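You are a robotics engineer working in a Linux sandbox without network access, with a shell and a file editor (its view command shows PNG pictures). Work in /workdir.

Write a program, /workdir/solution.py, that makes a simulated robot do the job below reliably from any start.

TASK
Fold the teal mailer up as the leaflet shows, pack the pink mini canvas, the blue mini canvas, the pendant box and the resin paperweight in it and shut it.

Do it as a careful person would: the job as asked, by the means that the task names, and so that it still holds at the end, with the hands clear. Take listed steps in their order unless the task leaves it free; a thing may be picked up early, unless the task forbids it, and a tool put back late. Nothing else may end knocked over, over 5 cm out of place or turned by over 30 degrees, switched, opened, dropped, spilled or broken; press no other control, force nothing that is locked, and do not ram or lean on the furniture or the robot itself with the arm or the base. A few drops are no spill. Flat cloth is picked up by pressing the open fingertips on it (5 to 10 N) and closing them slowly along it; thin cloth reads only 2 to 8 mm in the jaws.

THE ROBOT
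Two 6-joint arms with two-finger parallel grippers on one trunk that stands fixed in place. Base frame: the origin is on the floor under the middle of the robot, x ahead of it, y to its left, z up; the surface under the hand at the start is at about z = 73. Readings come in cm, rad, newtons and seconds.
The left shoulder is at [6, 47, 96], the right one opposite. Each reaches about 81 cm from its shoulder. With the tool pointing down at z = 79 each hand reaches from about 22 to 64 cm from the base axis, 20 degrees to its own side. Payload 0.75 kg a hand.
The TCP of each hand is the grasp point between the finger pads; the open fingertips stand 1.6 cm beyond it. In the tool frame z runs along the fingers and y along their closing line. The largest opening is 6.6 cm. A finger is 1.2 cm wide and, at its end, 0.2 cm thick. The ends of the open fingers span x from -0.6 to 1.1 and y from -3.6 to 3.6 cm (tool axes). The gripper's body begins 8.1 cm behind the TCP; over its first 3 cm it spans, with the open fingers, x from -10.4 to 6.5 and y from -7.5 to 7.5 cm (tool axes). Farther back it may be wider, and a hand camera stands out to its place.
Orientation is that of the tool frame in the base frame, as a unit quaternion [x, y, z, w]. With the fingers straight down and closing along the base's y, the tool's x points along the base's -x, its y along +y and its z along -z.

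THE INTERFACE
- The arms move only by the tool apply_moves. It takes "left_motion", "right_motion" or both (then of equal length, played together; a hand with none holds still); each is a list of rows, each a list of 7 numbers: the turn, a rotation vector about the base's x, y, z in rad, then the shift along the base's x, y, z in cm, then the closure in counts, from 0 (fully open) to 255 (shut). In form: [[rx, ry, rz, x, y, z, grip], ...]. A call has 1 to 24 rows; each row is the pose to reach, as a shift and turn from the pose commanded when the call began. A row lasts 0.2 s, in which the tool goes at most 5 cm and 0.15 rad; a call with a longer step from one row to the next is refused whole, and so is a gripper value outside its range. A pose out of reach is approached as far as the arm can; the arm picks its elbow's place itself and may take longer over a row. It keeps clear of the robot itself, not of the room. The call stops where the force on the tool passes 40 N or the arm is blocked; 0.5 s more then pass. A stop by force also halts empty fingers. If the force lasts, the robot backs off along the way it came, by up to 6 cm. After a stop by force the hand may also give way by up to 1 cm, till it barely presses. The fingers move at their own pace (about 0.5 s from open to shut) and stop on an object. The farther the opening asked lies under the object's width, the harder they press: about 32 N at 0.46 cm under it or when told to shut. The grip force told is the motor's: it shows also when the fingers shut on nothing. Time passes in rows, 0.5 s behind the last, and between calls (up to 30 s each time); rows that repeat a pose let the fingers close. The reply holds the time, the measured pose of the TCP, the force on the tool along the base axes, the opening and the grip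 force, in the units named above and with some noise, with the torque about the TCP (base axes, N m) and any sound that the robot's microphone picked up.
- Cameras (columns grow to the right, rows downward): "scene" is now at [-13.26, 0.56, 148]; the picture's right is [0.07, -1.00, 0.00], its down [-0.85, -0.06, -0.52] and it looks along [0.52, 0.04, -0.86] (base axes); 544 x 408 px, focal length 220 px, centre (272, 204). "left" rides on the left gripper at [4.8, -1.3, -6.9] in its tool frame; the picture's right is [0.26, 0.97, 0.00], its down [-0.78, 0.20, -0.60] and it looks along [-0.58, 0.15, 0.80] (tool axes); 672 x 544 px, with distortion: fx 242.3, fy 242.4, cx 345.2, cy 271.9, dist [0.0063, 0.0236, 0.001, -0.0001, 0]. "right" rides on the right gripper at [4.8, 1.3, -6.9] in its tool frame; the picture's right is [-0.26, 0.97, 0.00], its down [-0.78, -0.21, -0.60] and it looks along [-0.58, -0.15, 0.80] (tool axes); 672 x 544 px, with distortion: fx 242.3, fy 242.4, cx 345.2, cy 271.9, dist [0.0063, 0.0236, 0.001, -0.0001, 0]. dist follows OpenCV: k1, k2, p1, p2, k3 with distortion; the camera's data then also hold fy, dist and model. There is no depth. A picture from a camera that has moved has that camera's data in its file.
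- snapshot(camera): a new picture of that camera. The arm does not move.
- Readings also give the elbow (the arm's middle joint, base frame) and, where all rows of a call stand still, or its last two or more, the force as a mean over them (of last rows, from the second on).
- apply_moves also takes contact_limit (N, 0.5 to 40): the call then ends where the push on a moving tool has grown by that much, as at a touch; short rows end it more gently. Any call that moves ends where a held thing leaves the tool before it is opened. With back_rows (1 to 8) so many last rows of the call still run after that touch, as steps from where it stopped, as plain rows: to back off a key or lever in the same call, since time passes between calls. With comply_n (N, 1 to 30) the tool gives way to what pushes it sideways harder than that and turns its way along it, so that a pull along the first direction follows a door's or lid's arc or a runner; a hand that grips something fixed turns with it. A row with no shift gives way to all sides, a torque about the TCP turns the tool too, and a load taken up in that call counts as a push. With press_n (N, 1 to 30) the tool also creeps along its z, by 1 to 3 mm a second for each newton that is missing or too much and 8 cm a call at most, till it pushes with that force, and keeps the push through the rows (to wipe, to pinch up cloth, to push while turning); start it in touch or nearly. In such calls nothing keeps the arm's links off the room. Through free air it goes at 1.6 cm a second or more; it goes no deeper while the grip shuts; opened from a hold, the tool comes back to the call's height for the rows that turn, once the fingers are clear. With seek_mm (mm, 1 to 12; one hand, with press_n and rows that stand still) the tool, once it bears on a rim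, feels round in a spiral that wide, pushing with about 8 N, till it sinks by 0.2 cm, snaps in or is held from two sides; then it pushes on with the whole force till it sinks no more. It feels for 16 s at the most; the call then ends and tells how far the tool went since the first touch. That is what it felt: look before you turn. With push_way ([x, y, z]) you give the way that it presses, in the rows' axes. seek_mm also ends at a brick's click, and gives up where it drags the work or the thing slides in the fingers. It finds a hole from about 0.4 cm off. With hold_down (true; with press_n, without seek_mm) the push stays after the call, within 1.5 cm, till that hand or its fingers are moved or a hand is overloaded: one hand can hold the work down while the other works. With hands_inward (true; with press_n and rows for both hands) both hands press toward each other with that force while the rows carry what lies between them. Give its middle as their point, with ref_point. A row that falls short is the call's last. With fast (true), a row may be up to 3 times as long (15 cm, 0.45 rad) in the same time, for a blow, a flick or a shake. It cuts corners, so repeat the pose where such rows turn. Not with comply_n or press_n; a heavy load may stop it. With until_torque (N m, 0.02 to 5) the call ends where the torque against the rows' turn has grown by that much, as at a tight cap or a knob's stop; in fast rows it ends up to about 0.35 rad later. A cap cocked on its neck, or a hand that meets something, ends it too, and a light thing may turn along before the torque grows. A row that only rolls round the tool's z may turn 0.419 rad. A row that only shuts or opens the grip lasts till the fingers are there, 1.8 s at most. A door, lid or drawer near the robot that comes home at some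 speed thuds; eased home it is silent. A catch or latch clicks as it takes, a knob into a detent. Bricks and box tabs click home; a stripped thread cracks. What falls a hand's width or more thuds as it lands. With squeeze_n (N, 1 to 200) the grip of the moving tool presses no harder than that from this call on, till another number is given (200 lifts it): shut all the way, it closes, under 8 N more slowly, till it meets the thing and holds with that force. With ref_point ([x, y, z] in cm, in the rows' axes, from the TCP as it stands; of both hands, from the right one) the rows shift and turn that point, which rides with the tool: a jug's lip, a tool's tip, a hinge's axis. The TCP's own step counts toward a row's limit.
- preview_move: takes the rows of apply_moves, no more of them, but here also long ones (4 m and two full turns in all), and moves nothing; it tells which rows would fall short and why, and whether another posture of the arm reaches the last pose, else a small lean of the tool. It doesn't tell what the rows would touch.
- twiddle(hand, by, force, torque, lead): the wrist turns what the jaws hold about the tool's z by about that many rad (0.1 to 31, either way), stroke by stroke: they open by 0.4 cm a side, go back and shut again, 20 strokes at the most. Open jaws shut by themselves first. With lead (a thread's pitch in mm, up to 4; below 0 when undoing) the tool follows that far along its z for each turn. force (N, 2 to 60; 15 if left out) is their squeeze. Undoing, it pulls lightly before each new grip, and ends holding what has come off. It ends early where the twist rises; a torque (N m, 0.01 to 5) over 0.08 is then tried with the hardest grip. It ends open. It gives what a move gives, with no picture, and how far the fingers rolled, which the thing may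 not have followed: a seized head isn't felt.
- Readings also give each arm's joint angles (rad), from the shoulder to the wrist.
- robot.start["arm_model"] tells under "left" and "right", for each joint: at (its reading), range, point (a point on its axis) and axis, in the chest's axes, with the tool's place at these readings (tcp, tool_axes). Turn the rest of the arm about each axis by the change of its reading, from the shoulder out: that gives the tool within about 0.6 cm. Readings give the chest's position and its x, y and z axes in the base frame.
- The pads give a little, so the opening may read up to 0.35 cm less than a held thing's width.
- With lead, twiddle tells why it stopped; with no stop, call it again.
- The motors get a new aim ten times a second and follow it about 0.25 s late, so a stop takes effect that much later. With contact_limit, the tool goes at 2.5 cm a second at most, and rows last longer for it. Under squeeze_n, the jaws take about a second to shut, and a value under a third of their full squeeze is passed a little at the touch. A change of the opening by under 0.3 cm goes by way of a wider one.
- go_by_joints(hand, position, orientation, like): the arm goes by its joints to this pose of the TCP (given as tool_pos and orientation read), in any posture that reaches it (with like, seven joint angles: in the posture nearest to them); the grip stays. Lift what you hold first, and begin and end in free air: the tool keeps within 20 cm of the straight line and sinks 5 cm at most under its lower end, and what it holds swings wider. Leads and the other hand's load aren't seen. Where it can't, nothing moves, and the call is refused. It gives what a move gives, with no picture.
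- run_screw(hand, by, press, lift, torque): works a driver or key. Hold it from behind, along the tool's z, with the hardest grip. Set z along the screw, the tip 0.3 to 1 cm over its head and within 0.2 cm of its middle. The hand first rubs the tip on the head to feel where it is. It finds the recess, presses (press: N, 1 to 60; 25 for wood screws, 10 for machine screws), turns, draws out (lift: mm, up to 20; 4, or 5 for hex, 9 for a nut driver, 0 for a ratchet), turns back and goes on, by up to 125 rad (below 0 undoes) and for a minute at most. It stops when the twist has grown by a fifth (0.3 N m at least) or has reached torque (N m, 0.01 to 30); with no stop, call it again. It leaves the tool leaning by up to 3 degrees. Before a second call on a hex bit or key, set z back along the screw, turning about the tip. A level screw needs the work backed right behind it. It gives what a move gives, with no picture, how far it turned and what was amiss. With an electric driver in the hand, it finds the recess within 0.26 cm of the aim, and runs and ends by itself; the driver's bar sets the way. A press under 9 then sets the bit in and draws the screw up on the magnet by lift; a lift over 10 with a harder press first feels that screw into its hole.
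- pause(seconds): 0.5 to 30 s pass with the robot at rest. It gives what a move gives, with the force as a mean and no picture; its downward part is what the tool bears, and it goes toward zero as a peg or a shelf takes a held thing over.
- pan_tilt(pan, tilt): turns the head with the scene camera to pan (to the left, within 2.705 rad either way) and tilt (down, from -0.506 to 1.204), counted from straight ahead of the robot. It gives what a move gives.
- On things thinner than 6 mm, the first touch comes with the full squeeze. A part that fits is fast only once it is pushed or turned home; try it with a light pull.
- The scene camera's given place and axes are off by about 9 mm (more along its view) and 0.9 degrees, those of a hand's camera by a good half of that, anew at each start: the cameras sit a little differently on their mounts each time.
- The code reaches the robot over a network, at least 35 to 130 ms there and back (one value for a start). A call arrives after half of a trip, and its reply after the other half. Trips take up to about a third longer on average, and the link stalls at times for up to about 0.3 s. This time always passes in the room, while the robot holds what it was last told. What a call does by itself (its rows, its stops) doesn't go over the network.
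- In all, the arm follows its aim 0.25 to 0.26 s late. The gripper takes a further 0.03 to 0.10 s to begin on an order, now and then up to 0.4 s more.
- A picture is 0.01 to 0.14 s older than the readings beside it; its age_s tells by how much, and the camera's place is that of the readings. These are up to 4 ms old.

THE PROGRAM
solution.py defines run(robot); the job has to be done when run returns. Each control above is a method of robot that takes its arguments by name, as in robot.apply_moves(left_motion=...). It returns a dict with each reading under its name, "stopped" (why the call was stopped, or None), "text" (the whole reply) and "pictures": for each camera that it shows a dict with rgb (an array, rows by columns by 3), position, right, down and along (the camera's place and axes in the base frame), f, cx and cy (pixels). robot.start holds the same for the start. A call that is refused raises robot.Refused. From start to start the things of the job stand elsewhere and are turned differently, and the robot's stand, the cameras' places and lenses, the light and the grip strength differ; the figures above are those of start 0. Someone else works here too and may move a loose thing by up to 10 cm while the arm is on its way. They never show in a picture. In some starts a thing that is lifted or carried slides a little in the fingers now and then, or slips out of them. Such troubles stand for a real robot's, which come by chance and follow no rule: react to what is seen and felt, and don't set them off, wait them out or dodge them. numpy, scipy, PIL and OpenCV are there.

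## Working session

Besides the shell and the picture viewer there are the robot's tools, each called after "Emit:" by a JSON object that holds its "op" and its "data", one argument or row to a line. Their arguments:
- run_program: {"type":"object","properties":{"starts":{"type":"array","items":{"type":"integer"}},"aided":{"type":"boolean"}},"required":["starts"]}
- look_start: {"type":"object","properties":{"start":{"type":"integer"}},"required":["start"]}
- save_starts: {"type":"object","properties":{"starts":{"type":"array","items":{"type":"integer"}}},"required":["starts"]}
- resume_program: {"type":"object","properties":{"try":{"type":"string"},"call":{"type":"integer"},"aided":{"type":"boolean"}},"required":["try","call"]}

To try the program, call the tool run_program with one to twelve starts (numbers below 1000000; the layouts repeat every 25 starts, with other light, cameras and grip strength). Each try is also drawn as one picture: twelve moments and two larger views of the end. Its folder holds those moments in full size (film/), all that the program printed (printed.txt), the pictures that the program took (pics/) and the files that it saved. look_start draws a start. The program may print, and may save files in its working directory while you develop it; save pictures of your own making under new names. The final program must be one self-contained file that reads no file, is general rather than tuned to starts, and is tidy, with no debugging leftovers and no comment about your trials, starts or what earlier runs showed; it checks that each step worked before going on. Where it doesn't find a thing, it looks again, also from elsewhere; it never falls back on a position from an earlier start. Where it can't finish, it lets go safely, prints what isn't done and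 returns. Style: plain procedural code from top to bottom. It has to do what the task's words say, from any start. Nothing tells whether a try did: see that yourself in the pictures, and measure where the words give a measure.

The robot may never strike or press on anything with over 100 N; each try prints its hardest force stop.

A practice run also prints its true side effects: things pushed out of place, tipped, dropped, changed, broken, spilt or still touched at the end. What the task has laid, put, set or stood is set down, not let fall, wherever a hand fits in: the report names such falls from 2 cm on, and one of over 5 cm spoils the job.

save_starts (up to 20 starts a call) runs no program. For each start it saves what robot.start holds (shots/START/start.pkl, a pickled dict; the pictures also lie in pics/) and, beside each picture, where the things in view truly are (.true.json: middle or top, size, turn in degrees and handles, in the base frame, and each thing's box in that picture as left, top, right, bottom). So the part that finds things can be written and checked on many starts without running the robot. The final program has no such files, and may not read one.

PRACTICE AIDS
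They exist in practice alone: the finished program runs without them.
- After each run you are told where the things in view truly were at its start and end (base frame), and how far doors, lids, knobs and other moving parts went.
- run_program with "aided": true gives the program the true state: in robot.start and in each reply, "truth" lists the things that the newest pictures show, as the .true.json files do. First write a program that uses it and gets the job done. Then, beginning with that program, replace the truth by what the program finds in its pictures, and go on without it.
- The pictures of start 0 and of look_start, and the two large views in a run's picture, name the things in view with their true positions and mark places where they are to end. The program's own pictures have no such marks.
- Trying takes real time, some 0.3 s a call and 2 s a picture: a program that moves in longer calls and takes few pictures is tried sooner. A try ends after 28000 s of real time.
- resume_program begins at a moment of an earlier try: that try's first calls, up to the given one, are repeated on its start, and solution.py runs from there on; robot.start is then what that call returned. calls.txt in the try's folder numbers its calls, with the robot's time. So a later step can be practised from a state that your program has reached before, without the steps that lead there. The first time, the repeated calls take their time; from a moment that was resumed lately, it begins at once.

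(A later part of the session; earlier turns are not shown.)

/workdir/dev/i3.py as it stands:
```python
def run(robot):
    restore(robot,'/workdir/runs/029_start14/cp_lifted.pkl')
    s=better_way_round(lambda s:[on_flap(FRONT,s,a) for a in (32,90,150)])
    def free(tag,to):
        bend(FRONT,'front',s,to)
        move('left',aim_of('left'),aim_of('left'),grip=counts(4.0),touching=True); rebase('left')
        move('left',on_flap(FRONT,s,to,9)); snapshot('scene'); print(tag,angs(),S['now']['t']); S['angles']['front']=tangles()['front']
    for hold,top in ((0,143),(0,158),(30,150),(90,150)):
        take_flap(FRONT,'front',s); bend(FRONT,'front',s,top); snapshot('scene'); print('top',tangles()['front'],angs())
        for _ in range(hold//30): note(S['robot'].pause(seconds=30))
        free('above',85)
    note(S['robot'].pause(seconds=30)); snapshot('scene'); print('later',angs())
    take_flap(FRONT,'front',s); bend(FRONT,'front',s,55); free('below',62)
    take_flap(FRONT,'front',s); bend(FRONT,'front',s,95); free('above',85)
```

```bash
cd /workdir/dev; for r in 043 044 045 046; do echo == $r; cut -c1-200 ../runs/${r}_start14/log.txt; done; tail -n 12 i2.py i3.py
```

```text
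== 043
50 look0 l ok 251/314 err [ 0.55 -1.09] -1.6 front=22(23) 0.1s
54 taken l [-2.4 -8.   2.4] F[-0. -4. 10.] w0.3 | [42.7, 35.3, 73.1] y-24 t0 front=41
top 137.7 [43.3, 33.1, 73.2] y-20 t1 fearL=-3 fearR=-3 front=138
above [42.7, 33.8, 73.2] y-20 t0 front=73 86.1
63 look1 l ok 175/271 err [0.53 0.01] -2.6 front=70(73) 0.1s
66 taken l [-2.3 -7.   2.8] F[ 7. -7.  0.] w0.2 | [43.0, 34.2, 73.2] y-20 t0 front=70
  STOP stopped in row 22 (left hand): the force on the tool passed its limit at 40 N (the readings are from after the
top 139.5 [45.0, 34.1, 74.2] y-17 t10 back=10 fearL=-6 fearR=-6 front=140 outerL=2 outerR=2
above [43.0, 34.5, 73.2] y-20 t0 front=79 104.0
74 look2 l ok 175/255 err [ 0.37 -0.41] -2.8 front=75(79) 0.1s
78 taken l [-2.4 -6.7  3. ] F[ 8. -7. -1.] w0.2 | [43.2, 34.5, 73.3] y-20 t1 front=75
top 140.3 [44.5, 34.1, 73.5] y-17 t4 back=4 fearL=-6 fearR=-6 front=140
above [43.3, 34.6, 73.2] y-20 t0 front=85 151.1
87 look3 l ok 148/243 err [ 0.34 -0.38] -2.2 front=82(85) 0.1s
90 taken l [-2.4 -6.3  2.9] F[ 3. -3. -2.] w0.2 | [43.5, 34.7, 73.2] y-20 t0 front=82
top 140.0 [44.9, 34.3, 73.5] y-17 t4 back=4 fearL=-5 fearR=-5 front=140
above [43.5, 34.7, 73.2] y-19 t0 front=84 258.4
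later [43.5, 34.7, 73.2] y-19 t0 front=84
103 look4 l ok 134/237 err [ 0.31 -0.38] -2.8 front=82(84) 0.1s
106 taken l [-2.3 -6.4  3. ] F[ 5. -4.  7.] w0.2 | [43.5, 34.8, 73.2] y-19 t0 front=82
below [43.5, 35.1, 73.2] y-20 t0 front=68 299.0
113 look5 l ok 130/281 err [0.84 0.43] -1.8 front=68(68) 0.1s
116 taken l [-2.2 -7.1  2.9] F[-6.  6.  0.] w0.2 | [43.8, 36.0, 73.4] y-19 t1 front=68
above [44.0, 35.8, 73.2] y-18 t0 front=85 309.5
== 044
50 look0 l ok 246/312 err [ 0.55 -1.1 ] -1.7 front=22(23) 0.1s
54 taken l [-2.3 -8.   2.4] F[ 0. -5. 10.] w0.3 | [42.9, 35.4, 73.1] y-24 t0 front=40
57 front l [-2.3 -3.8  1.7] F[-2. -1.  6.] w0.3 | [43.6, 33.1, 73.2] y-20 t0 fearL=-11 fearR=-11 front=142
60 carried l [-3.4 -6.2  3.4] F[-16.  -3.  13.] w0.3 | [48.1, 44.6, 73.2] y87 t0 front=78
64 look1 l ok 145/244 err [-0.26 -0.23] 0.1 front=84(78) 0.1s
True
CHECKPOINT front 64 t 116.5
67 look2 l ok 113/182 err [-0.54 -0.15] -0.9 bearR=1(0) 0.1s
82 rolled 42 l [9.6 7.9 2.3] F[-5.  9. 20.] w5.2 | [47.7, 43.2, 73.2] y87 t0 bearR=47 front=78
86 look3 l ok 122/176 err [-0.35  0.08] -1.0 bearR=20(19) 0.1s
CHECKPOINT earlifted 86 t 147.8
88 look4 l ok 169/272 err [-1.62 -0.4 ] -2.6 bearR=19(19) 0.1s
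93 taken l [11.7  8.2  2.5] F[ 3.  7. 14.] w0.2 | [47.9, 42.2, 73.2] y89 t0 bearR=43 front=78
97 ear up l [14.7  8.1  7.3] F[-0. -2. -8.] w4.0 | [47.8, 42.5, 73.2] y88 t0 bearR=54 front=78
CHECKPOINT earup 97 t 168.2
bearR -1 50
99 look5 l ok 126/222 err [-1.67 -1.67] -2.6 bearR=55(54) back=-0(-0) lid=-1(0) 0.1s
102 ear taken l [10.9  8.8  2. ] F[-1. -3. -3.] w0.2 | [47.7, 42.6, 73.2] y88 t0 bearR=55 front=78
104 ear at (45, 25) l [11.6  7.4  3.1] F[-7. -5.  6.] w0.2 | [48.2, 42.0, 73.5] y90 t2 back=40 bearR=27 front=78
106 ear at (90, 0) l [11.7  5.9  3.2] F[-9. -6.  7.] w0.2 | [48.1, 41.7, 73.2] y91 t0 back=87 bearR=5 front=78
108 ear at (147, -5) l [11.9  3.3  3.8] F[-24.  -8.  30.] w0.2 | [47.8, 41.6, 74.2] y91 t9 back=133 bearR=3 front=78 innerR=3 outerR=-2 topR=-2
111 ear at (62, 0) l [11.6  7.7  3. ] F[ 5.  4. -1.] w0.2 | [46.2, 41.1, 73.9] y82 t6 back=68 bearR=-5 front=78
114 ear at (62, 142) l [7.9 6.  4.2] F[12. -4. -1.] w0.2 | [45.0, 40.8, 73.4] y83 t2 back=67 bearR=138 front=78 lid=-3
117 ear at (80, 84) l [10.2  4.8  3.9] F[-18.   1.  10.] w0.2 | [45.2, 40.7, 73.4] y83 t1 back=82 bearR=81 front=78 lid=-2 outerR=2
121 left it l [10.4  0.3  8.2] F[-16.  -2.   2.] w4.0 | [40.8, 40.9, 73.1] y71 t0 back=77 bearR=66 front=78 lid=-2
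122 look6 l ok 65/170 err [0.88 0.25] 1.7 bearR=68(66) back=76(77) lid=-3(-2) 0.2s
True
CHECKPOINT back 122 t 242.1
bearL 1 50
125 look7 l ok 51/124 err [ 0.68 -0.08] 1.0 back=75(77) lid=-0(-2) bearL=0 0.1s
128 ear taken l [-11.8   6.5   3.2] F[  5.  -6. -10.] w0.0 | [39.1, 39.7, 73.1] y73 t0 back=66 bearL=-2 front=78
130 ear at (62, 0) l [-11.6   7.2   3.2] F[ 2. -4.  3.] w0.0 | [38.9, 39.8, 74.3] y73 t11 back=66 bearR=66 front=78
133 ear at (62, 142) l [-8.3  6.1  3.5] F[ 4. -1.  5.] w0.0 | [39.0, 39.7, 73.1] y73 t0 back=65 bearR=66 front=78
136 ear at (92, 84) l [-9.9  3.6  2.9] F[-13.   8.   5.] w0.0 | [39.0, 39.7, 73.1] y73 t0 back=65 bearR=66 front=78
140 left it l [-10.   -1.9   6.9] F[-20.   7.   4.] w4.0 | [39.4, 39.7, 73.1] y75 t0 back=65 bearR=66 front=76
141 look8 l FAIL 82/275 err [1.6 4.3] 11.0 bearL=70(-2) back=75(65) lid=-1(0) 0.2s
False
CHECKPOINT bearL 141 t 283.1
fearL 1 0
  STOP stopped in row 10 (left hand): the force on the tool passed its limit at 40 N (the readings are from after the
144 look9 l FAIL 0/62 err [1.5 4.4] 11.0 lid=-0(1) front=84(42) 0.0s
False
CHECKPOINT fearL 144 t 288.2
fearR -1 0
147 look10 l FAIL 14/262 err [1.2 4.6] 10.0 lid=-0(0) front=83(66) fearR=0(-1) 0.1s
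False
CHECKPOINT fearR 147 t 293.3
150 look11 l FAIL 0/113 err [1.2 4.6] 10.0  0.1s
151 look12 l FAIL 0/103 err [1.2 4.6] 10.0 innerR=-2(1) 0.1s
156 look13 l FAIL 68/320 err [1.69 0.66] -0.2 innerR=-2 0.2s
161 look14 l FAIL 52/301 err [2.08 0.67] -0.2 innerR=-0 0.2s
166 look15 l FAIL 61/289 err [1.4  0.39] -0.2 innerR=-0 0.2s
169 look16 l ok 61/92 err [-0.23  0.21] -1.2 innerR=0(1) 0.1s
184 rolled 42 l [16.3 -0.7  2.3] F[ 7.  6. 17.] w5.2 | [39.6, 38.1, 73.2] y76 t0 back=68 bearR=63 front=66 innerR=48
188 look17 l ok 64/99 err [0.22 0.26] 0.1 innerR=22(20) 0.2s
CHECKPOINT sidelifted 188 t 355.2
191 look18 l ok 94/228 err [-0.6   1.36] -1.8 innerR=25(20) 0.1s
195 taken l [18.2 -0.   2.5] F[5. 6. 4.] w0.3 | [39.5, 36.7, 73.3] y79 t1 back=67 bearR=66 front=66 innerR=32 topR=3
197 side at (20, 0, 22, 0) l [15.9 -0.2 15. ] F[ 6.  4. -7.] w0.2 | [39.3, 35.8, 79.9] y79 t19 back=67 bearR=66 front=66 innerR=20 outerR=2
199 side at (52, 0, 22, 0) l [ 2.7 -0.4 33.4] F[ 1.  1. -7.] w0.2 | [36.8, 29.9, 89.5] y78 t50 back=67 bearR=67 front=66 innerR=21 outerR=2
201 side at (50, 18, 62, 0.5) l [-1.2 -0.5 32.7] F[ 2. -1.  4.] w0.2 | [36.6, 30.6, 88.9] y80 t48 back=67 bearR=67 front=66 innerR=63 outerR=2 topR=13
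203 side at (25, 50, 62, 1.0) l [ 5.7 -0.2 21.8] F[ 1. -2.  4.] w0.2 | [37.4, 34.6, 82.7] y79 t29 back=67 bearR=67 front=66 innerR=90 outerR=2 topR=13
205 side at (0, 80, 62, 1.0) l [8.4 0.2 8.4] F[-8.  5.  6.] w0.2 | [37.2, 35.9, 75.3] y80 t8 back=67 bearR=67 front=66 innerR=117 outerR=2 topR=12
  STOP stopped in row 8 (left hand): the held thing left the tool; the commanded pose is now the measured one
207 side at (0, 105, 65, 1.0) l [ 5.  -0.1  7.2] F[ 5. -5. -7.] w0.0 | [36.7, 34.6, 73.1] y79 t0 back=67 bearR=74 front=66 innerR=66 topR=22 stopped in row 8 (left hand): the held thing left the tool;
210 side at (0, 62, 45, 1.0) l [10.9  0.   8.5] F[-1. -0. -6.] w0.0 | [36.7, 34.6, 73.1] y79 t0 back=67 bearR=74 front=66 innerR=66 topR=22
213 look19 l FAIL 26/125 err [1.55 3.49] -3.8 innerR=36(66) outerR=57(0) topR=6(22) 0.1s
False
CHECKPOINT sideup 213 t 403.3
217 over l [16.  -0.1 14.4] F[11. -3. -6.] w6.6 | [36.7, 34.6, 73.1] y79 t0 back=67 bearR=74 front=66 innerR=66 topR=22
220 ceiling l [12.1  0.3 11.4] F[-4.  2.  3.] w6.6 | [36.7, 34.6, 73.1] y79 t0 back=67 bearR=74 front=66 innerR=66 topR=22
223 ceiling l [8.7 0.5 9.7] F[ 7. -5. -6.] w6.6 | [36.7, 34.6, 73.1] y79 t0 back=67 bearR=74 front=66 innerR=66 topR=22
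226 rolled l [9.  0.3 6.2] F[-12.  -2.   2.] w6.6 | [36.7, 34.6, 73.1] y79 t0 back=67 bearR=74 front=66 innerR=66 topR=22
CHECKPOINT straddle 226 t 412.9
229 112 l [8.1 0.4 4.7] F[12.  3. -5.] w4.4 | [36.7, 34.6, 73.2] y79 t0 back=67 bearR=74 front=66 innerR=64 topR=21
232 130 l [8.5 0.4 4.2] F[12. -0. -6.] w3.6 | [36.7, 34.6, 73.2] y79 t0 back=67 bearR=74 front=66 innerR=64 topR=21
235 154 l [9.  0.4 3.2] F[-6. -1.  5.] w2.5 | [36.7, 34.6, 73.2] y79 t0 back=67 bearR=74 front=66 innerR=64 topR=21
238 178 l [9.5 0.6 2.1] F[-10.  -1.   4.] w1.4 | [36.7, 34.6, 73.2] y79 t0 back=67 bearR=74 front=66 innerR=64 topR=21
241 squeezed l [9.7 0.3 2.1] F[-10.   0.   3.] w0.0 | [36.7, 34.6, 73.2] y79 t0 back=67 bearR=74 front=66 innerR=64 topR=21
CHECKPOINT squeezed 241 t 421.6
243 pressed l [9.6 0.3 1. ] F[ 2. -0.  5.] w0.0 | [36.7, 34.6, 73.2] y79 t0 back=67 bearR=74 front=66 innerR=64 topR=21
247 off l [ 9.5 -0.2 10.8] F[-1.  0. -8.] w4.0 | [36.7, 34.8, 73.2] y80 t0 back=67 bearR=74 front=66 innerR=57 topR=19
== 045
125 look0 l ok 103/197 err [0.23 0.08] 0.3 front=80(78) 0.1s
128 taken l [-2.4 -6.3  3.1] F[-13.   2.   6.] w0.2 | [40.9, 40.8, 73.1] y72 t0 back=76 bearR=66 front=83
133 look1 l FAIL 52/149 err [-0.2  0.5] -1.0 front=88(84) 0.1s
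True
134 carried l [-2.1 -6.9  8.8] F[-1.  0. -7.] w4.0 | [45.2, 42.5, 73.1] y93 t0 back=75 bearR=66 front=84
bearL 1 50
136 look2 l ok 210/258 err [ 0.44 -0.72] 0.1 back=72(75) lid=-1(-1) bearL=-0(-1) 0.1s
140 ear taken l [-11.8   6.9   3. ] F[-2.  3.  0.] w0.2 | [45.2, 42.5, 73.2] y93 t0 back=72 front=84
142 ear at (62, 0) l [-11.8   7.3   3.1] F[ 3. -4.  3.] w0.2 | [44.8, 42.9, 74.0] y96 t6 back=68 bearL=-2 front=84
145 ear at (62, 142) l [-8.3  6.1  3.9] F[12. -1. -8.] w0.2 | [43.7, 42.3, 73.9] y107 t3 back=66 bearL=129 bearR=66 front=84
148 ear at (90, 86) l [-9.9  3.7  3.4] F[-20.   7.   5.] w0.2 | [43.1, 42.5, 73.8] y106 t5 back=86 bearL=72 front=84
151 left it l [-13.1  -8.4  16.3] F[-10.   2.   0.] w4.0 | [43.2, 42.6, 73.1] y106 t0 bearL=72 front=84
152 look3 l ok 157/199 err [-0.49 -0.97] 2.5 bearL=84(72) back=96 lid=-1(-1) 0.2s
True
CHECKPOINT bearL 152 t 295.9
154 look4 l ok 184/223 err [-0.43 -0.97] 2.6 front=85(84) 0.1s
158 taken l [-2.5 -6.1  3. ] F[10. -1. -2.] w0.2 | [42.8, 42.0, 73.2] y109 t0 back=75 bearL=72 bearR=66 front=86
163 look5 l ok 71/172 err [-0.19 -0.02] -0.3 front=84(84) 0.1s
True
163 carried l [-2.8 -6.9 10.3] F[-1. -0. -8.] w4.0 | [40.3, 43.2, 73.1] y89 t0 back=75 bearL=72 bearR=66 front=84
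fearL 1 0
166 look6 l ok 165/253 err [-0.03 -0.21] 0.4 lid=-1(-0) front=83(84) fearL=-0(-1) 0.1s
169 ear taken l [-11.7  -6.4   3.2] F[15. -5. -6.] w0.2 | [40.4, 43.2, 73.3] y89 t1 back=74 bearL=72 fearL=-2 front=82
171 ear at (62, 0) l [-11.8  -7.3   3. ] F[-18.   6.   3.] w0.2 | [40.6, 43.0, 73.4] y88 t1 back=74 bearL=72 front=62
174 ear at (62, 142) l [-7.9 -5.9  3.8] F[-18.   2.   5.] w0.3 | [40.7, 43.3, 74.1] y84 t6 back=74 bearL=72 fearL=131 front=56
177 ear at (80, 86) l [-9.7 -4.4  4.1] F[15. -4. -4.] w0.2 | [39.7, 42.8, 73.4] y90 t2 back=73 bearL=72 fearL=86 front=67
180 left it l [-9.7 -5.4  9.8] F[-1.  1. -8.] w4.0 | [39.7, 42.8, 73.1] y90 t0 back=73 bearL=72 fearL=79 front=68
181 look7 l ok 132/170 err [-0.19 -0.12] -0.0 fearL=81(79) front=68(68) lid=-1(-0) 0.2s
True
CHECKPOINT fearL 181 t 350.0
fearR -1 0
184 look8 l ok 109/225 err [0.18 0.32] -0.6 front=72(68) lid=-4(-0) fearR=-1(-0) 0.1s
187 ear taken l [11.6 -6.8  2.9] F[-11.  -2.   4.] w0.2 | [39.8, 42.8, 73.2] y90 t0 back=72 bearL=72 bearR=66 fearL=79 front=71
189 ear at (62, 0) l [11.7 -7.3  3. ] F[-16.  -2.   4.] w0.2 | [39.9, 42.8, 73.3] y90 t1 back=72 bearL=72 bearR=66 fearL=79 front=62
192 ear at (62, 142) l [ 7.6 -6.4  3.7] F[-17.  -1.   4.] w0.2 | [42.4, 40.6, 73.7] y106 t4 back=72 bearR=66 fearL=79 fearR=124 front=56
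195 ear at (90, 86) l [ 9.6 -4.   3.8] F[13.  0. -5.] w0.2 | [42.2, 41.7, 73.3] y105 t1 back=72 bearR=66 fearL=78 fearR=73 front=79
198 left it l [ 9.6 -4.  10. ] F[-1. -1. -7.] w4.0 | [42.2, 41.7, 73.1] y105 t0 back=72 bearR=66 fearR=73 front=79
199 look9 l ok 93/146 err [0.09 0.13] 0.2 front=81(79) lid=-4(-0) fearR=86(73) 0.2s
True
CHECKPOINT fearR 199 t 389.0
202 look10 l ok 54/92 err [-0.45  0.03] -0.8 innerR=-0(1) 0.1s
218 rolled 42 l [16.3  0.2  2.2] F[-11.   6.  21.] w5.2 | [42.6, 40.4, 73.1] y107 t0 back=63 bearR=101 fearR=106 front=86 innerR=44 topR=5
222 look11 l ok 50/93 err [0.06 0.29] -0.7 innerR=16(18) 0.2s
CHECKPOINT sidelifted 222 t 415.7
225 look12 l FAIL 103/317 err [0.06 0.29] -0.7 innerR=17(18) 0.1s
230 taken l [18.1  0.2  2.1] F[2. 6. 8.] w0.2 | [43.5, 38.1, 73.2] y109 t0 back=63 bearR=82 fearR=74 front=84 innerR=34 topR=7
232 side at (20, 0, 22, 0) l [16.   0.  14.8] F[-1. -1. -9.] w0.2 | [43.8, 37.0, 80.2] y108 t21 back=63 bearR=82 fearR=74 front=84 innerR=16 outerR=2
234 side at (63, 0, 22, 0) l [-4.8 -0.4 36.1] F[-13.   4. -10.] w0.2 | [40.6, 26.7, 91.5] y68 t58 back=63 bearR=82 fearR=74 front=84 innerR=21 outerR=2 topR=2
236 side at (63, 13, 62, 0.5) l [-11.7  -7.2  35.4] F[-4.  3.  0.] w0.2 | [51.6, 26.8, 90.7] y79 t59 back=66 bearR=82 fearR=74 front=84 innerR=52 outerR=12 topR=13
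238 side at (40, 34, 62, 1.0) l [ -3.2 -11.9  33.6] F[-3.  2.  1.] w0.2 | [46.1, 57.1, 99.5] y-58 t129 back=80 bearR=82 fearR=74 front=82 innerR=30
240 side at (15, 58, 62, 1.2) l [ -1.4 -11.9  35.7] F[-4.  2.  4.] w0.2 | [42.0, 54.7, 100.7] y-36 t118 back=87 bearR=82 fearR=74 front=82 innerR=43 outerR=2 topR=4 left hand out of reach, approached 
242 side at (0, 76, 62, 1.2) l [ -1.1 -11.5  36.2] F[ 9. -5.  4.] w0.2 | [41.7, 54.8, 101.2] y-36 t119 back=90 bearR=82 fearR=74 front=82 innerR=45 lid=6 topR=4 left hand out of reach, approached as f
244 side at (0, 105, 65, 1.2) l [ -2.1 -10.5  37.5] F[12. -6.  3.] w0.2 | [40.9, 54.0, 103.3] y-38 t124 back=91 bearR=82 fearR=74 front=82 innerR=46 lid=8 topR=4 left hand out of reach, approached as 
248 side at (0, 62, 45, 1.2) l [ -0.9 -11.4  36.6] F[12. -8.  6.] w0.2 | [41.2, 54.9, 102.1] y-36 t120 back=91 bearR=82 fearR=74 front=82 innerR=44 lid=8 topR=4 left hand out of reach, approached as f
251 look13 l FAIL 0/0 err [ -5.23 -14.94] 106.0 innerR=39(27) topR=6 outerR=62(1) 0.0s
True
CHECKPOINT sideup 252 t 474.9
257 over l [25.1  0.   7.2] F[-19.  -3.   4.] w6.6 | [48.7, 52.5, 81.4] y1 t142 back=71 bearR=82 fearR=74 front=88 innerR=27 outerR=4
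260 ceiling l [12.2 -0.   6.1] F[13.  1. -8.] w6.6 | [38.4, 48.7, 81.4] y5 t143 back=69 bearR=82 fearR=74 front=88 innerR=30 outerR=5
263 ceiling l [ 8.7 -0.2 10.4] F[ 1. -1. -6.] w6.6 | [38.4, 48.7, 81.4] y5 t143 back=69 bearR=82 fearR=74 front=88 innerR=30 outerR=2
266 rolled l [ 9.1 -0.1  6.8] F[-12.  -1.   2.] w6.6 | [38.4, 48.7, 81.4] y5 t143 back=69 bearR=82 fearR=74 front=88 innerR=30 outerR=2
CHECKPOINT straddle 266 t 493.2
269 112 l [ 9.1 -0.1 11.9] F[ 2.  0. -6.] w5.0 | [38.4, 48.7, 81.4] y5 t143 back=69 bearR=82 fearR=74 front=88 innerR=30 outerR=2 left hand out of reach, approached as far as the arm can: row 2 (row 2
272 130 l [ 9.4 -1.3 13.4] F[10.  0.  2.] w3.6 | [38.4, 48.7, 81.4] y5 t143 back=69 bearR=82 fearR=74 front=88 innerR=30 outerR=2
275 154 l [ 9.3 -2.  13.1] F[-13.  -2.  -3.] w2.4 | [38.4, 48.7, 81.4] y5 t143 back=69 bearR=82 fearR=74 front=88 innerR=30 outerR=2
278 178 l [ 9.1 -1.9 12. ] F[22.  4. -3.] w1.3 | [38.4, 48.7, 81.4] y5 t143 back=69 bearR=82 fearR=74 front=88 innerR=30 outerR=2
281 squeezed l [ 9.  -1.9 12.1] F[24.  3. -2.] w0.0 | [38.4, 48.7, 81.4] y5 t143 back=69 bearR=82 fearR=74 front=88 innerR=30 outerR=2
CHECKPOINT squeezed 281 t 512.1
284 pressed l [ 9.2 -2.  12.9] F[-9. -1. -3.] w0.0 | [38.4, 48.7, 81.4] y5 t143 back=69 bearR=82 fearR=74 front=88 innerR=30 outerR=2
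288 off l [ 9.5  0.1 10.9] F[20.  3. -2.] w4.0 | [38.4, 48.7, 81.4] y5 t143 back=69 bearR=82 fearR=74 front=88 innerR=30 outerR=2
== 046
201 look0 l ok 69/157 err [-0.14  0.27] -0.1 front=79(79) 0.1s
204 taken l [-2.3 -6.6  3. ] F[-4.  1.  0.] w0.2 | [42.3, 41.7, 73.1] y105 t0 back=71 bearL=72 fearL=78 fearR=73 front=80
207 tilt R 20 l [-0.6 -6.5  7.2] F[ 6. -1. -6.] w0.2 | [40.6, 40.2, 77.1] y91 t21 back=71 bearL=72 fearL=78 fearR=73 front=83
209 tilt R 45 l [ 3.1 -6.7 11. ] F[-12.  -5.   3.] w0.2 | [41.2, 42.4, 81.1] y93 t45 back=71 bearL=72 fearL=78 front=83
211 tilt R 68 l [ 7.8 -6.6 12.7] F[-12.  -7.   4.] w0.2 | [41.3, 45.9, 83.4] y92 t68 back=71 bearL=72 fearL=78 front=82
214 back l [-2.3 -6.4  3.2] F[-12.   3.   4.] w0.2 | [40.1, 39.8, 73.4] y91 t1 back=71 bearL=72 fearL=78 fearR=74 front=82 outerR=31
216 tilt L 20 l [-3.7 -6.6  5.6] F[-12.   6.   3.] w0.2 | [39.9, 39.2, 76.4] y91 t19 back=71 bearL=72 fearL=78 fearR=74 front=82 outerL=19 outerR=31
218 tilt L 45 l [-6.5 -6.9  7.8] F[-12.   9.   5.] w0.2 | [40.1, 37.4, 79.8] y89 t42 back=71 bearL=72 fearL=78 front=81 outerL=42 outerR=31
220 tilt L 68 l [-9.6 -6.8  8.8] F[-13.  11.  10.] w0.2 | [40.2, 34.6, 82.0] y88 t63 back=71 bearL=78 fearL=83 front=80 outerL=63
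223 back l [-2.5 -6.6  3.5] F[14. -5. -2.] w0.2 | [40.3, 39.3, 73.5] y92 t2 back=71 bearL=76 fearL=78 fearR=74 front=82 outerL=34 outerR=31
227 look1 l ok 72/166 err [-0.04 -0.09] -0.2 front=83(82) back=96(71) outerL=37(33) outerR=40(31) 0.3s
True
CHECKPOINT creased 227 t 464.9
228 end l [-1.5 -6.8  8.9] F[-1. -1. -7.] w4.0 | [40.2, 39.3, 73.1] y91 t0 back=71 bearL=76 fearL=78 fearR=74 front=82 outerL=33 outerR=31
==> i2.py <==
def run(robot):
    restore(robot,'/workdir/runs/041_start14/cp_squeezed.pkl'); NC[0]=241; rebase('left'); S['grip']['left']=counts(4); S['lead']['left']=np.zeros(6)
    S['angles'].update(outerR=57,topR=3,innerR=48,front=64,back=62)
    move('left',on_side('R',1,57,50,25)); look('left',{'outerR':8,'innerR':8,'topR':3,'front':6,'back':6},2); checkpoint('sideup')
    roll_side('R')

==> i3.py <==
    s=better_way_round(lambda s:[on_flap(FRONT,s,a) for a in (32,90,150)])
    def free(tag,to):
        bend(FRONT,'front',s,to)
        move('left',aim_of('left'),aim_of('left'),grip=counts(4.0),touching=True); rebase('left')
        move('left',on_flap(FRONT,s,to,9)); snapshot('scene'); print(tag,angs(),S['now']['t']); S['angles']['front']=tangles()['front']
    for hold,top in ((0,143),(0,158),(30,150),(90,150)):
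        take_flap(FRONT,'front',s); bend(FRONT,'front',s,top); snapshot('scene'); print('top',tangles()['front'],angs())
        for _ in range(hold//30): note(S['robot'].pause(seconds=30))
        free('above',85)
    note(S['robot'].pause(seconds=30)); snapshot('scene'); print('later',angs())
    take_flap(FRONT,'front',s); bend(FRONT,'front',s,55); free('below',62)
    take_flap(FRONT,'front',s); bend(FRONT,'front',s,95); free('above',85)
```

```bash
cd /workdir/dev; tail -n 30 k2.py k3.py k4.py k5.py k6.py| cut -c1-260; for r in 066 069 074; do echo == $r; cut -c1-200 ../runs/${r}_start14/log.txt; done
```

```text
==> k2.py <==
    def round_b(d, r=2.0):
        p = np.array([9.82, 5.96]) + r * np.array([cosine(d), sine(d)]) + 0.25 * np.array([sine(d), -cosine(d)])
        return tip_at(p[0], 4, p[1], -35)
    play({'left': [round_b(d) for d in (90, 110, 130)]}, step=1, touching=True); rep('b130',corner())
    play({'left': [round_b(d) for d in (150, 165)]}, step=1, touching=True); rep('b165',corner())
    def astride(t, lean, d=3.6):
        inner = out * 9.14 + UP * 5.96 + [0, 4.2, 0] - d * arc(out, t) + arc(out, 90 + t) * 0.2
        w = (9.9 - inner @ out) / cosine(lean) if lean < 0 else (out * 9.9 + UP * 5.96 - inner) @ arc(out, lean)
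        return at(inner, pitched(out, lean), corner(-s, w)), counts(w)
    play({'left': [tip_at(7, 4.2, 7.4, -20, w=3), tip_at(5.8, 4.2, 7.5, -20, w=5.2), tip_at(5.8, 4.2, 7.5, -28, w=5.2)]}, step=0.7, turn=0.08, touching=True); rep('over',corner(-s,5.2))
    checkpoint('held')
    for steps in (((-20,-28),(-20,-28),(-10,-20),(0,-12)),((10,-4),(20,4),(32,10),(44,14)),((56,14),(68,12),(78,8),(86,4),(88,2),(88,2))):
        ok = play({'left': [astride(*a) for a in steps]}, touching=True, squeeze_n=14, step=0.5, turn=0.06)
        rep('%d' % steps[-1][0],corner(s,S['now']['left_grip_width']))
        if not ok: return
    checkpoint('astride')
def run(robot):
    restore(robot,'/workdir/runs/046_start14/cp_creased.pkl')
    S['angles'].update(back=71,outerL=33,outerR=31,bearR=78,lid=0)
    f = better_way_round(lambda s: [on_flap(FRONT, s, 82, 8.5)])
    take_flap(FRONT,'front',f); g=np.linalg.inv(S['mailer'])@on_flap(FRONT,f,S['angles']['front']); goal=flat_pose(41,28,90)
    move('left', *[M @ g for M in slide_way(S['mailer'], goal, wrap(90 - yaw_of(S['mailer'])))], touching=True); S['mailer']=goal
    bend(FRONT,'front',f,94); leave_flap(FRONT,'front',f,87); S['angles']['front']=84
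    rep('carried',cam='scene')
    travel('left', at([24.5,2,9],pitched(outward('R'),-35),corner()), TABLE + 24, grip=0)
    look('left', {'outerR': 12, 'back': 8}, 2)
    checkpoint('station')
    hold_lid('L')
    checkpoint('anchored')
    close_side('R')

==> k3.py <==
    def astride(t, lean, d=3.6):
        inner = out * 9.14 + UP * 5.96 + [0, 4.2, 0] - d * arc(out, t) + arc(out, 90 + t) * 0.2
        w = (9.9 - inner @ out) / cosine(lean) if lean < 0 else (out * 9.9 + UP * 5.96 - inner) @ arc(out, lean)
        return at(inner, pitched(out, lean), corner(-s, w)), counts(w)
    play({'left': [tip_at(7, 4.2, 7.4, -20, w=3), tip_at(5.8, 4.2, 7.5, -20, w=5.2), tip_at(5.8, 4.2, 7.5, -28, w=5.2)]}, step=0.7, turn=0.08, touching=True); both('over',corner(-s,5.2))
    checkpoint('held')
    for steps in (((-20,-28),(-20,-28),(-10,-20),(0,-12)),((10,-4),(20,4),(32,10),(44,14)),((56,14),(68,12),(78,8),(86,4),(88,2),(88,2))):
        ok = play({'left': [astride(*a) for a in steps]}, touching=True, squeeze_n=14, step=0.5, turn=0.06)
        both('%d' % steps[-1][0])
        if not ok: return
    checkpoint('astride')
    p=(np.linalg.inv(S['mailer'])@aim_of('left')@[*corner(),1])[:3]
    def low(z,pitch): return at([p[0],p[1],z],pitched(out,0,pitch),corner())
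    move('left',*[aim_of('left')]*2,grip=counts(1.2),touching=True)
    move('left',low(2.2,40),touching=True,step=0.5,turn=0.06); both('pitched')
    lean_lid(94); both('leaned'); checkpoint('leaned')
    for z,pitch in ((1.8,44),(1.3,46),(0.7,48),(0.1,48),(-0.5,48),(-1.1,48)):
        ok=move('left',low(z,pitch),low(z,pitch),touching=True,step=0.5,turn=0.06); both('low %s'%z)
        if not ok: break
    checkpoint('low')
    move('left',*[aim_of('left')]*3,grip=255,squeeze_n=10,touching=True); both('squeezed')
    move('left',*[aim_of('left')]*3,grip=counts(1.3),squeeze_n=10,touching=True); both('eased')
    move('left', low(2.2,40), touching=True)
    move('left', aim_of('left'), aim_of('left'), grip=counts(4), squeeze_n=200, touching=True)
    rebase('left'); both('open')
def run(robot):
    restore(robot,'/workdir/runs/065_start14/cp_station.pkl')
    hold_lid('L')
    checkpoint('anchored')
    close_side('R')

==> k4.py <==
exec(open('/workdir/dev/k3.py').read().split('def run(')[0])
def run(robot):
    restore(robot,'/workdir/runs/066_start14/cp_leaned.pkl')
    out=outward('R')
    p=(np.linalg.inv(S['mailer'])@aim_of('left')@[*corner(),1])[:3]; print(p)
    def low(z,pitch): return at([p[0]+0.15,p[1],z],pitched(out,0,pitch),corner())
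    def still(g,n,rows=3,**k):
        S['grip']['left']=g
        note(S['robot'].apply_moves(left_motion=[[0,0,0,0,0,0,g]]*rows,squeeze_n=n,**k)); both('g%d n%d %s'%(g,n,k.get('press_n')))
    move('left',*[aim_of('left')]*2,grip=255,squeeze_n=4,touching=True); both('soft')
    for z,pitch in ((1.7,45),(1.0,47)):
        ok=move('left',low(z,pitch),low(z,pitch),touching=True,step=0.5,turn=0.06); both('low %s'%z)
    checkpoint('low')
    for n in (10,16,22,30): still(255,n,4)
    checkpoint('slid')
    still(counts(2.2),200,4)
    still(counts(2.2),200,10,press_n=20,push_way=[0,0,-1])
    still(counts(2.2),200,10,press_n=27,push_way=[0,0,-1])
    snapshot('scene'); print(tangles())
    checkpoint('pressed')

==> k5.py <==
    checkpoint('pitched'+side)
    for z, pitch in ((1.7, 45), (1.0, 47)):
        move('left', low(z, pitch), low(z, pitch), touching=True, step=0.5, turn=0.05); both('low %s' % z,side=side)
    move('left', *[aim_of('left')] * 5, grip=255, squeeze_n=22, touching=True); both('slid',side=side)
    move('left', *[aim_of('left')] * 4, grip=counts(2.2), squeeze_n=200, touching=True); both('opened',side=side)
    move('left', low(0.5, 47), low(0.5, 47), touching=True, step=0.5); both('deeper',side=side)
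    move('left', low(2.5, 40), touching=True); rebase('left')
def on_side(side, pitch=15):
    out = outward(side)
    return at(out * 9.48 + [0, 1, 2.8], pitched(out, 0, pitch), corner())
def glide(side, stops):
    grasp = np.linalg.inv(S['mailer']) @ on_side(side)
    M = S['mailer']
    start = (M[0, 3], M[1, 3], stops[0][2] + wrap(yaw_of(M) - stops[0][2]))
    return [flat_pose(*p) @ grasp for p in stepwise([start] + stops)]
def run(robot):
    restore(robot,'/workdir/runs/069_start14/cp_pressed.pkl'); rebase('left'); rebase('right'); S['lead']={h:np.zeros(6) for h in HANDS}
    S['angles'].update(outerR=90,topR=84,innerR=96,fearR=90,bearR=90,back=85.5,front=85,lid=1)
    leave_lid(); both('left lid',side='R')
    move('left', shifted(aim_of('left'),UP), on_side('R'), turn=0.08); both('upright',side='R')
    move('left', *[on_side('R')]*3, grip=255, squeeze_n=200, touching=True)
    move('left', *glide('R',[(39.5,31,110),(39.5,31,200),(41,27,228)]), touching=True, turn=0.1); S['mailer']=flat_pose(41,27,-132)
    move('left', *[aim_of('left')]*2, grip=counts(3), touching=True); rebase('left'); rep('turned',cam='scene')
    move('left', shifted(aim_of('left'),UP*8-2*S['mailer'][:3,1]))
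    travel('left', by_side('L',24,0.5,9,-32,10)[0], TABLE+24, grip=0)
    look('left', {'outerL': 12, 'back': 3,'front':3,'lid':3}, 2); print(np.degrees(Rot.from_matrix(S['twist']['left']).as_rotvec()),S['shift']['left'])
    checkpoint('station2')
    hold_lid('R', None); checkpoint('anchored2')
    raise_side('L'); checkpoint('held2')
    straddle('L'); press_home('L'); checkpoint('homeL')

==> k6.py <==
exec(open('/workdir/dev/k5.py').read().split('def run(')[0])
def run(robot):
    restore(robot,'/workdir/runs/070_start14/cp_station2.pkl'); NC[0]=321; rebase('left'); S['mailer']=flat_pose(41,27,-132)
    print(np.degrees(joints('left')),true_pose('left'))
    travel('left', by_side('L',24,0.5,9,-32,10)[0], TABLE+24, grip=0)
    print(S['now']['text']); print(np.degrees(joints('left')),true_pose('left'))
== 066
243 look0 r ok 142/290 err [-0.66  0.13] -0.8 back=72 0.1s
twist [-3.35 -2.99  2.92] [1.34 0.17 0.32] 1
248 wing r [-8.6  7.6 12.1] F[ -9. -13.   7.] w0.2 | [40.9, 28.6, 73.5] y90 t2 bearL=76 fearL=79 outerL=27
CHECKPOINT anchored 248 t 494.2
252 up [10.3  2.9  4.7] F[12.  4. -8.] R[ -7. -10.   7.] w0.00 | [40.9, 28.4, 73.3] y91 t1 topR=1.2 bearR=89.9 outerR=90.4 innerR=1.3 fearR=90.0 lid=0.6 back=82.8
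255 b130 [9.3 3.9 7.7] F[2. 7. 5.] R[ -6. -10.   8.] w0.00 | [41.3, 28.3, 73.3] y90 t1 innerR=7.1 topR=12.2 bearR=110.7 outerR=93.0 fearR=102.9 lid=1.2 back=81.4
258 b165 [8.4 4.  6.9] F[-8.  5.  8.] R[-5. -9.  6.] w0.00 | [41.3, 28.1, 73.1] y90 t0 topR=39.6 innerR=10.1 bearR=122.7 outerR=93.8 fearR=106.4 lid=1.2 back=81.4
261 over [5.9 4.1 7.4] F[ 2. -0.  5.] R[-5. -8.  7.] w5.21 | [41.3, 28.1, 73.1] y90 t0 bearR=97.2 topR=57.3 innerR=11.9 outerR=91.3 fearR=97.6 lid=1.2 back=81.4
CHECKPOINT held 261 t 503.7
264 0 [7.9 3.9 5.9] F[-9.  4.  5.] R[-4. -8.  6.] w4.52 | [41.3, 28.1, 73.3] y90 t1 bearR=92.8 topR=69.3 innerR=19.5 outerR=90.7 fearR=99.2 back=82.8 lid=1.1
267 44 [8.5 4.1 4.2] F[-8.  4.  7.] R[-3. -6.  6.] w4.06 | [41.3, 28.2, 73.3] y90 t2 bearR=89.5 innerR=73.4 topR=61.4 outerR=89.8 back=82.9 fearR=93.3 lid=1.2
270 88 [9.4 4.1 3. ] F[ 8. -4.  1.] R[-3. -5.  6.] w1.72 | [41.3, 28.2, 73.1] y90 t0 bearR=89.4 innerR=109.9 outerR=89.4 topR=55.7 fearR=89.6 back=81.2 lid=1.4
CHECKPOINT astride 270 t 511.8
274 pitched [9.6 4.2 2.4] F[-10.   3.   9.] R[-1. -4.  5.] w1.29 | [41.3, 28.2, 73.2] y90 t0 bearR=89.7 innerR=117.8 outerR=90.1 topR=55.6 fearR=89.7 back=81.6 lid=1.1
277 leaned [9.7 4.1 2.4] F[-10.   4.   7.] R[-11. -18.   6.] w1.32 | [41.5, 28.4, 73.1] y92 t0 bearR=89.8 innerR=117.5 outerR=90.2 topR=55.8 fearR=89.9 back=84.9 lid=8.8
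CHECKPOINT leaned 277 t 516.7
280 low 1.8 [9.7 4.1 2. ] F[-10.   4.   8.] R[ -9. -15.   7.] w1.25 | [41.5, 28.4, 73.1] y92 t0 bearR=90.0 innerR=119.9 outerR=90.4 topR=59.6 fearR=90.0 back=85.7 lid=7.8
  STOP stopped in row 1 (left hand): the held thing left the tool; the commanded pose is now the measured one
283 low 1.3 [9.7 4.1 2. ] F[ 3. -0.  0.] R[2. 3. 0.] w1.22 | [41.5, 28.4, 73.1] y92 t0 bearR=89.7 innerR=116.5 outerR=90.1 topR=58.9 fearR=89.7 back=85.9 lid=7.4
CHECKPOINT low 283 t 519.1
286 squeezed [9.9 4.1 2. ] F[-5.  1.  0.] R[ 2.  3. -0.] w0.86 | [41.5, 28.4, 73.1] y92 t0 bearR=90.0 innerR=119.7 outerR=90.4 topR=59.8 fearR=90.0 back=85.9 lid=7.2
289 eased [9.7 4.1 2. ] F[ 1. -1.  1.] R[ 2.  4. -1.] w1.29 | [41.5, 28.4, 73.2] y92 t0 bearR=89.6 innerR=115.5 outerR=90.0 topR=59.2 fearR=89.6 back=85.9 lid=7.0
293 open [9.4 4.3 2.1] F[ 9. -2. -6.] R[2. 3. 0.] w4.03 | [41.4, 28.5, 73.1] y93 t0 bearR=89.3 innerR=100.0 outerR=88.2 topR=52.9 back=86.2 lid=6.7
== 069
[9.42 4.2  2.2 ]
280 soft [9.7 4.1 2.4] F[-8.  4.  7.] R[-10. -17.   7.] w1.29 | [41.5, 28.4, 73.1] y92 t0 bearR=89.7 innerR=117.4 outerR=90.2 topR=55.8 fearR=89.9 back=85.1 lid=8.6
283 low 1.7 [9.8 4.1 1.9] F[-13.   3.  11.] R[ -9. -14.   7.] w1.19 | [41.5, 28.4, 73.2] y92 t0 bearR=89.6 innerR=115.6 outerR=90.1 topR=60.3 fearR=89.6 back=85.9 lid=7.4
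286 low 1.0 [9.7 4.  1.9] F[-20.   5.  25.] R[ -7. -12.   6.] w1.19 | [41.6, 28.4, 73.2] y92 t0 bearR=89.7 innerR=108.2 outerR=90.1 topR=68.1 fearR=89.7 back=85.9 lid=6.8
CHECKPOINT low 286 t 521.1
289 g255 n10 None [9.7 3.9 2. ] F[-20.   6.  24.] R[ -6. -12.   5.] w1.12 | [41.7, 28.4, 73.2] y92 t0 bearR=89.7 innerR=107.5 outerR=90.1 topR=69.1 fearR=89.7 back=85.9 lid=6.8
292 g255 n16 None [9.7 3.9 1.9] F[-8.  3. 22.] R[ -5. -10.   6.] w0.96 | [41.8, 28.3, 73.2] y92 t0 bearR=89.6 innerR=109.3 outerR=90.0 topR=69.2 fearR=89.6 back=85.9 lid=6.9
295 g255 n22 None [9.7 3.9 1.9] F[-11.   3.  22.] R[ -4. -10.   6.] w0.82 | [41.9, 28.3, 73.2] y93 t0 bearR=89.6 innerR=109.6 outerR=90.0 topR=70.4 fearR=89.6 back=85.7 lid=7.1
298 g255 n30 None [9.8 3.8 1.9] F[-10.   3.  21.] R[-4. -8.  6.] w0.82 | [41.9, 28.3, 73.2] y93 t0 bearR=89.6 innerR=109.5 outerR=89.9 topR=70.6 fearR=89.6 back=85.8 lid=7.0
CHECKPOINT slid 298 t 527.8
   HEARD 299 ['heard: click, click']
301 g170 n200 None [9.7 3.8 1.9] F[-9.  1. 20.] R[-4. -8.  6.] w2.24 | [41.9, 28.3, 73.2] y92 t0 bearR=89.8 innerR=99.3 outerR=90.2 topR=79.9 fearR=89.8 back=85.9 lid=7.0
304 g170 n200 20 [9.6 3.8 1.8] F[-13.   2.  25.] R[-2. -6.  4.] w2.24 | [41.9, 28.4, 73.2] y92 t0 bearR=90.0 innerR=99.2 outerR=90.4 topR=81.1 fearR=90.0 back=85.9 lid=6.8
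  STOP stopped in row 9 (left hand): the force on the tool passed its limit at 40 N (the readings are from after the 
307 g170 n200 27 [9.6 3.6 1.8] F[ 1. -0.  5.] R[ 2.  4. -0.] w2.24 | [41.9, 28.4, 73.2] y92 t0 bearR=90.0 innerR=95.9 outerR=90.4 topR=84.5 fearR=90.0 back=85.9 lid=6.3
{'bearR': 90.0, 'wingL': -1.4, 'innerR': 95.9, 'outerR': 90.4, 'topR': 84.5, 'fearR': 90.0, 'wingR': 0.2, 'back': 85.9, 'lid': 6.3, 'topL': 0.4}
CHECKPOINT pressed 308 t 534.7
== 074
  joints 330 right [ 67.  26.   0.  89.  91. -13. 100.] -> [ 67.  26.   0.  89.  91. -13. 100.] t 568.9 570.9
334 look0 r ok 195/233 err [-0.05  0.18] 0.2 lid=0 back=85 tw[-2.1 -0.9  3.3] sh[ 2.1 -2.1  0. ] 0.2s
339 wing r [ 8.7  7.4 12.6] F[-3. -5.  7.] w0.2 | [41.8, 28.7, 73.3] y-131 t1 bearR=90 innerR=96 outerR=90 topR=83
340 look1 l ok 113/211 err [ 0.01 -0.11] 1.1 lid=-0(-0) back=85 outerL=28 tw[-1.8  1.6  0.6] sh[-0.  -0.   0.2] 0.1s
CHECKPOINT anchored2 340 t 578.6
344 65 [-14.8   3.9   8.6] F[18.  3. -6.] R[-2. -3.  6.] w0.00 | [42.1, 28.6, 73.3] y-132 t1 bearL=84.6 fearL=85.5 innerL=3.9 lid=0.4 outerL=59.1 topL=4.5 wingL=-0.9
347 b165 [-8.8  4.1  7.1] F[6. 4. 6.] R[-2. -6.  8.] w0.00 | [41.6, 28.5, 73.1] y-130 t0 bearL=90.1 fearL=90.1 innerL=5.6 lid=0.3 outerL=90.5 topL=10.1 wingL=-0.9
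350 over [-8.5  4.1  6.6] F[-11.   1.   5.] R[-3. -4.  6.] w5.15 | [41.6, 28.5, 73.2] y-129 t0 bearL=90.0 fearL=90.0 innerL=11.2 lid=0.4 outerL=90.4 topL=43.0 wingL=-0.9
CHECKPOINT held2 350 t 586.4
353 44 [-8.4  4.5  4.1] F[ 0. -3.  6.] R[-2. -2.  7.] w4.32 | [41.5, 28.5, 73.2] y-129 t0 back=85.2 bearL=89.5 fearL=89.3 innerL=45.5 outerL=88.4 topL=95.3 wingL=-0.9
356 66 [-8.3  4.1  1.7] F[-8. -1.  6.] R[-1. -3.  5.] w3.07 | [41.6, 28.6, 73.2] y-129 t0 back=85.3 bearL=89.4 fearL=89.4 innerL=66.4 outerL=89.0 topL=94.9 wingL=-0.9
CHECKPOINT astride2 356 t 593.7
359 low [-8.4  4.8  1.4] F[-17.  -4.  15.] R[0. 0. 5.] w3.23 | [42.0, 28.5, 73.2] y-131 t0 back=85.3 bearL=89.4 fearL=89.4 innerL=66.5 outerL=89.0 topL=94.9 wingL=-0.9
362 hard [-8.8  4.9  1.5] F[-11.  -4.  12.] R[2. 0. 4.] w0.86 | [42.1, 28.5, 73.1] y-132 t0 back=85.1 bearL=89.5 fearL=89.6 innerL=108.6 outerL=89.9 topL=71.5 wingL=-0.9
365 open [-8.8  4.9  1.5] F[ 0. -0.  1.] R[ 0. -2.  6.] w2.24 | [42.2, 28.5, 73.2] y-132 t0 back=85.1 bearL=89.5 fearL=89.5 innerL=102.8 outerL=89.6 topL=76.3 wingL=-0.9
CHECKPOINT squeezed2 365 t 599.4
   HEARD 368 ['heard: click, click']
370 low [-9.   4.4  1.6] F[ 1. -6. 10.] R[1. 2. 4.] w2.38 | [42.1, 28.6, 73.2] y-131 t0 bearL=89.5 fearL=89.5 innerL=99.1 lid=0.0 outerL=89.6 topL=81.3 wingL=-0.9
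373 off [-9.4  4.   2.7] F[-2.  0. -8.] R[-0. -1.  4.] w2.28 | [42.3, 28.9, 73.5] y-131 t2 bearL=89.5 fearL=89.5 innerL=98.0 lid=0.3 outerL=89.6 topL=81.7 wingL=-0.9
376 free [-9.6  4.3  3.1] F[ 1. -0. -8.] R[ 5. 12. -7.] w2.24 | [42.4, 28.9, 73.1] y-131 t0 back=84.9 bearL=89.5 fearL=89.5 front=86.7 innerL=97.5 lid=0.3 outerL=89.5 topL=81.7 wingL=-0.9
CHECKPOINT homeL 376 t 608.1
```

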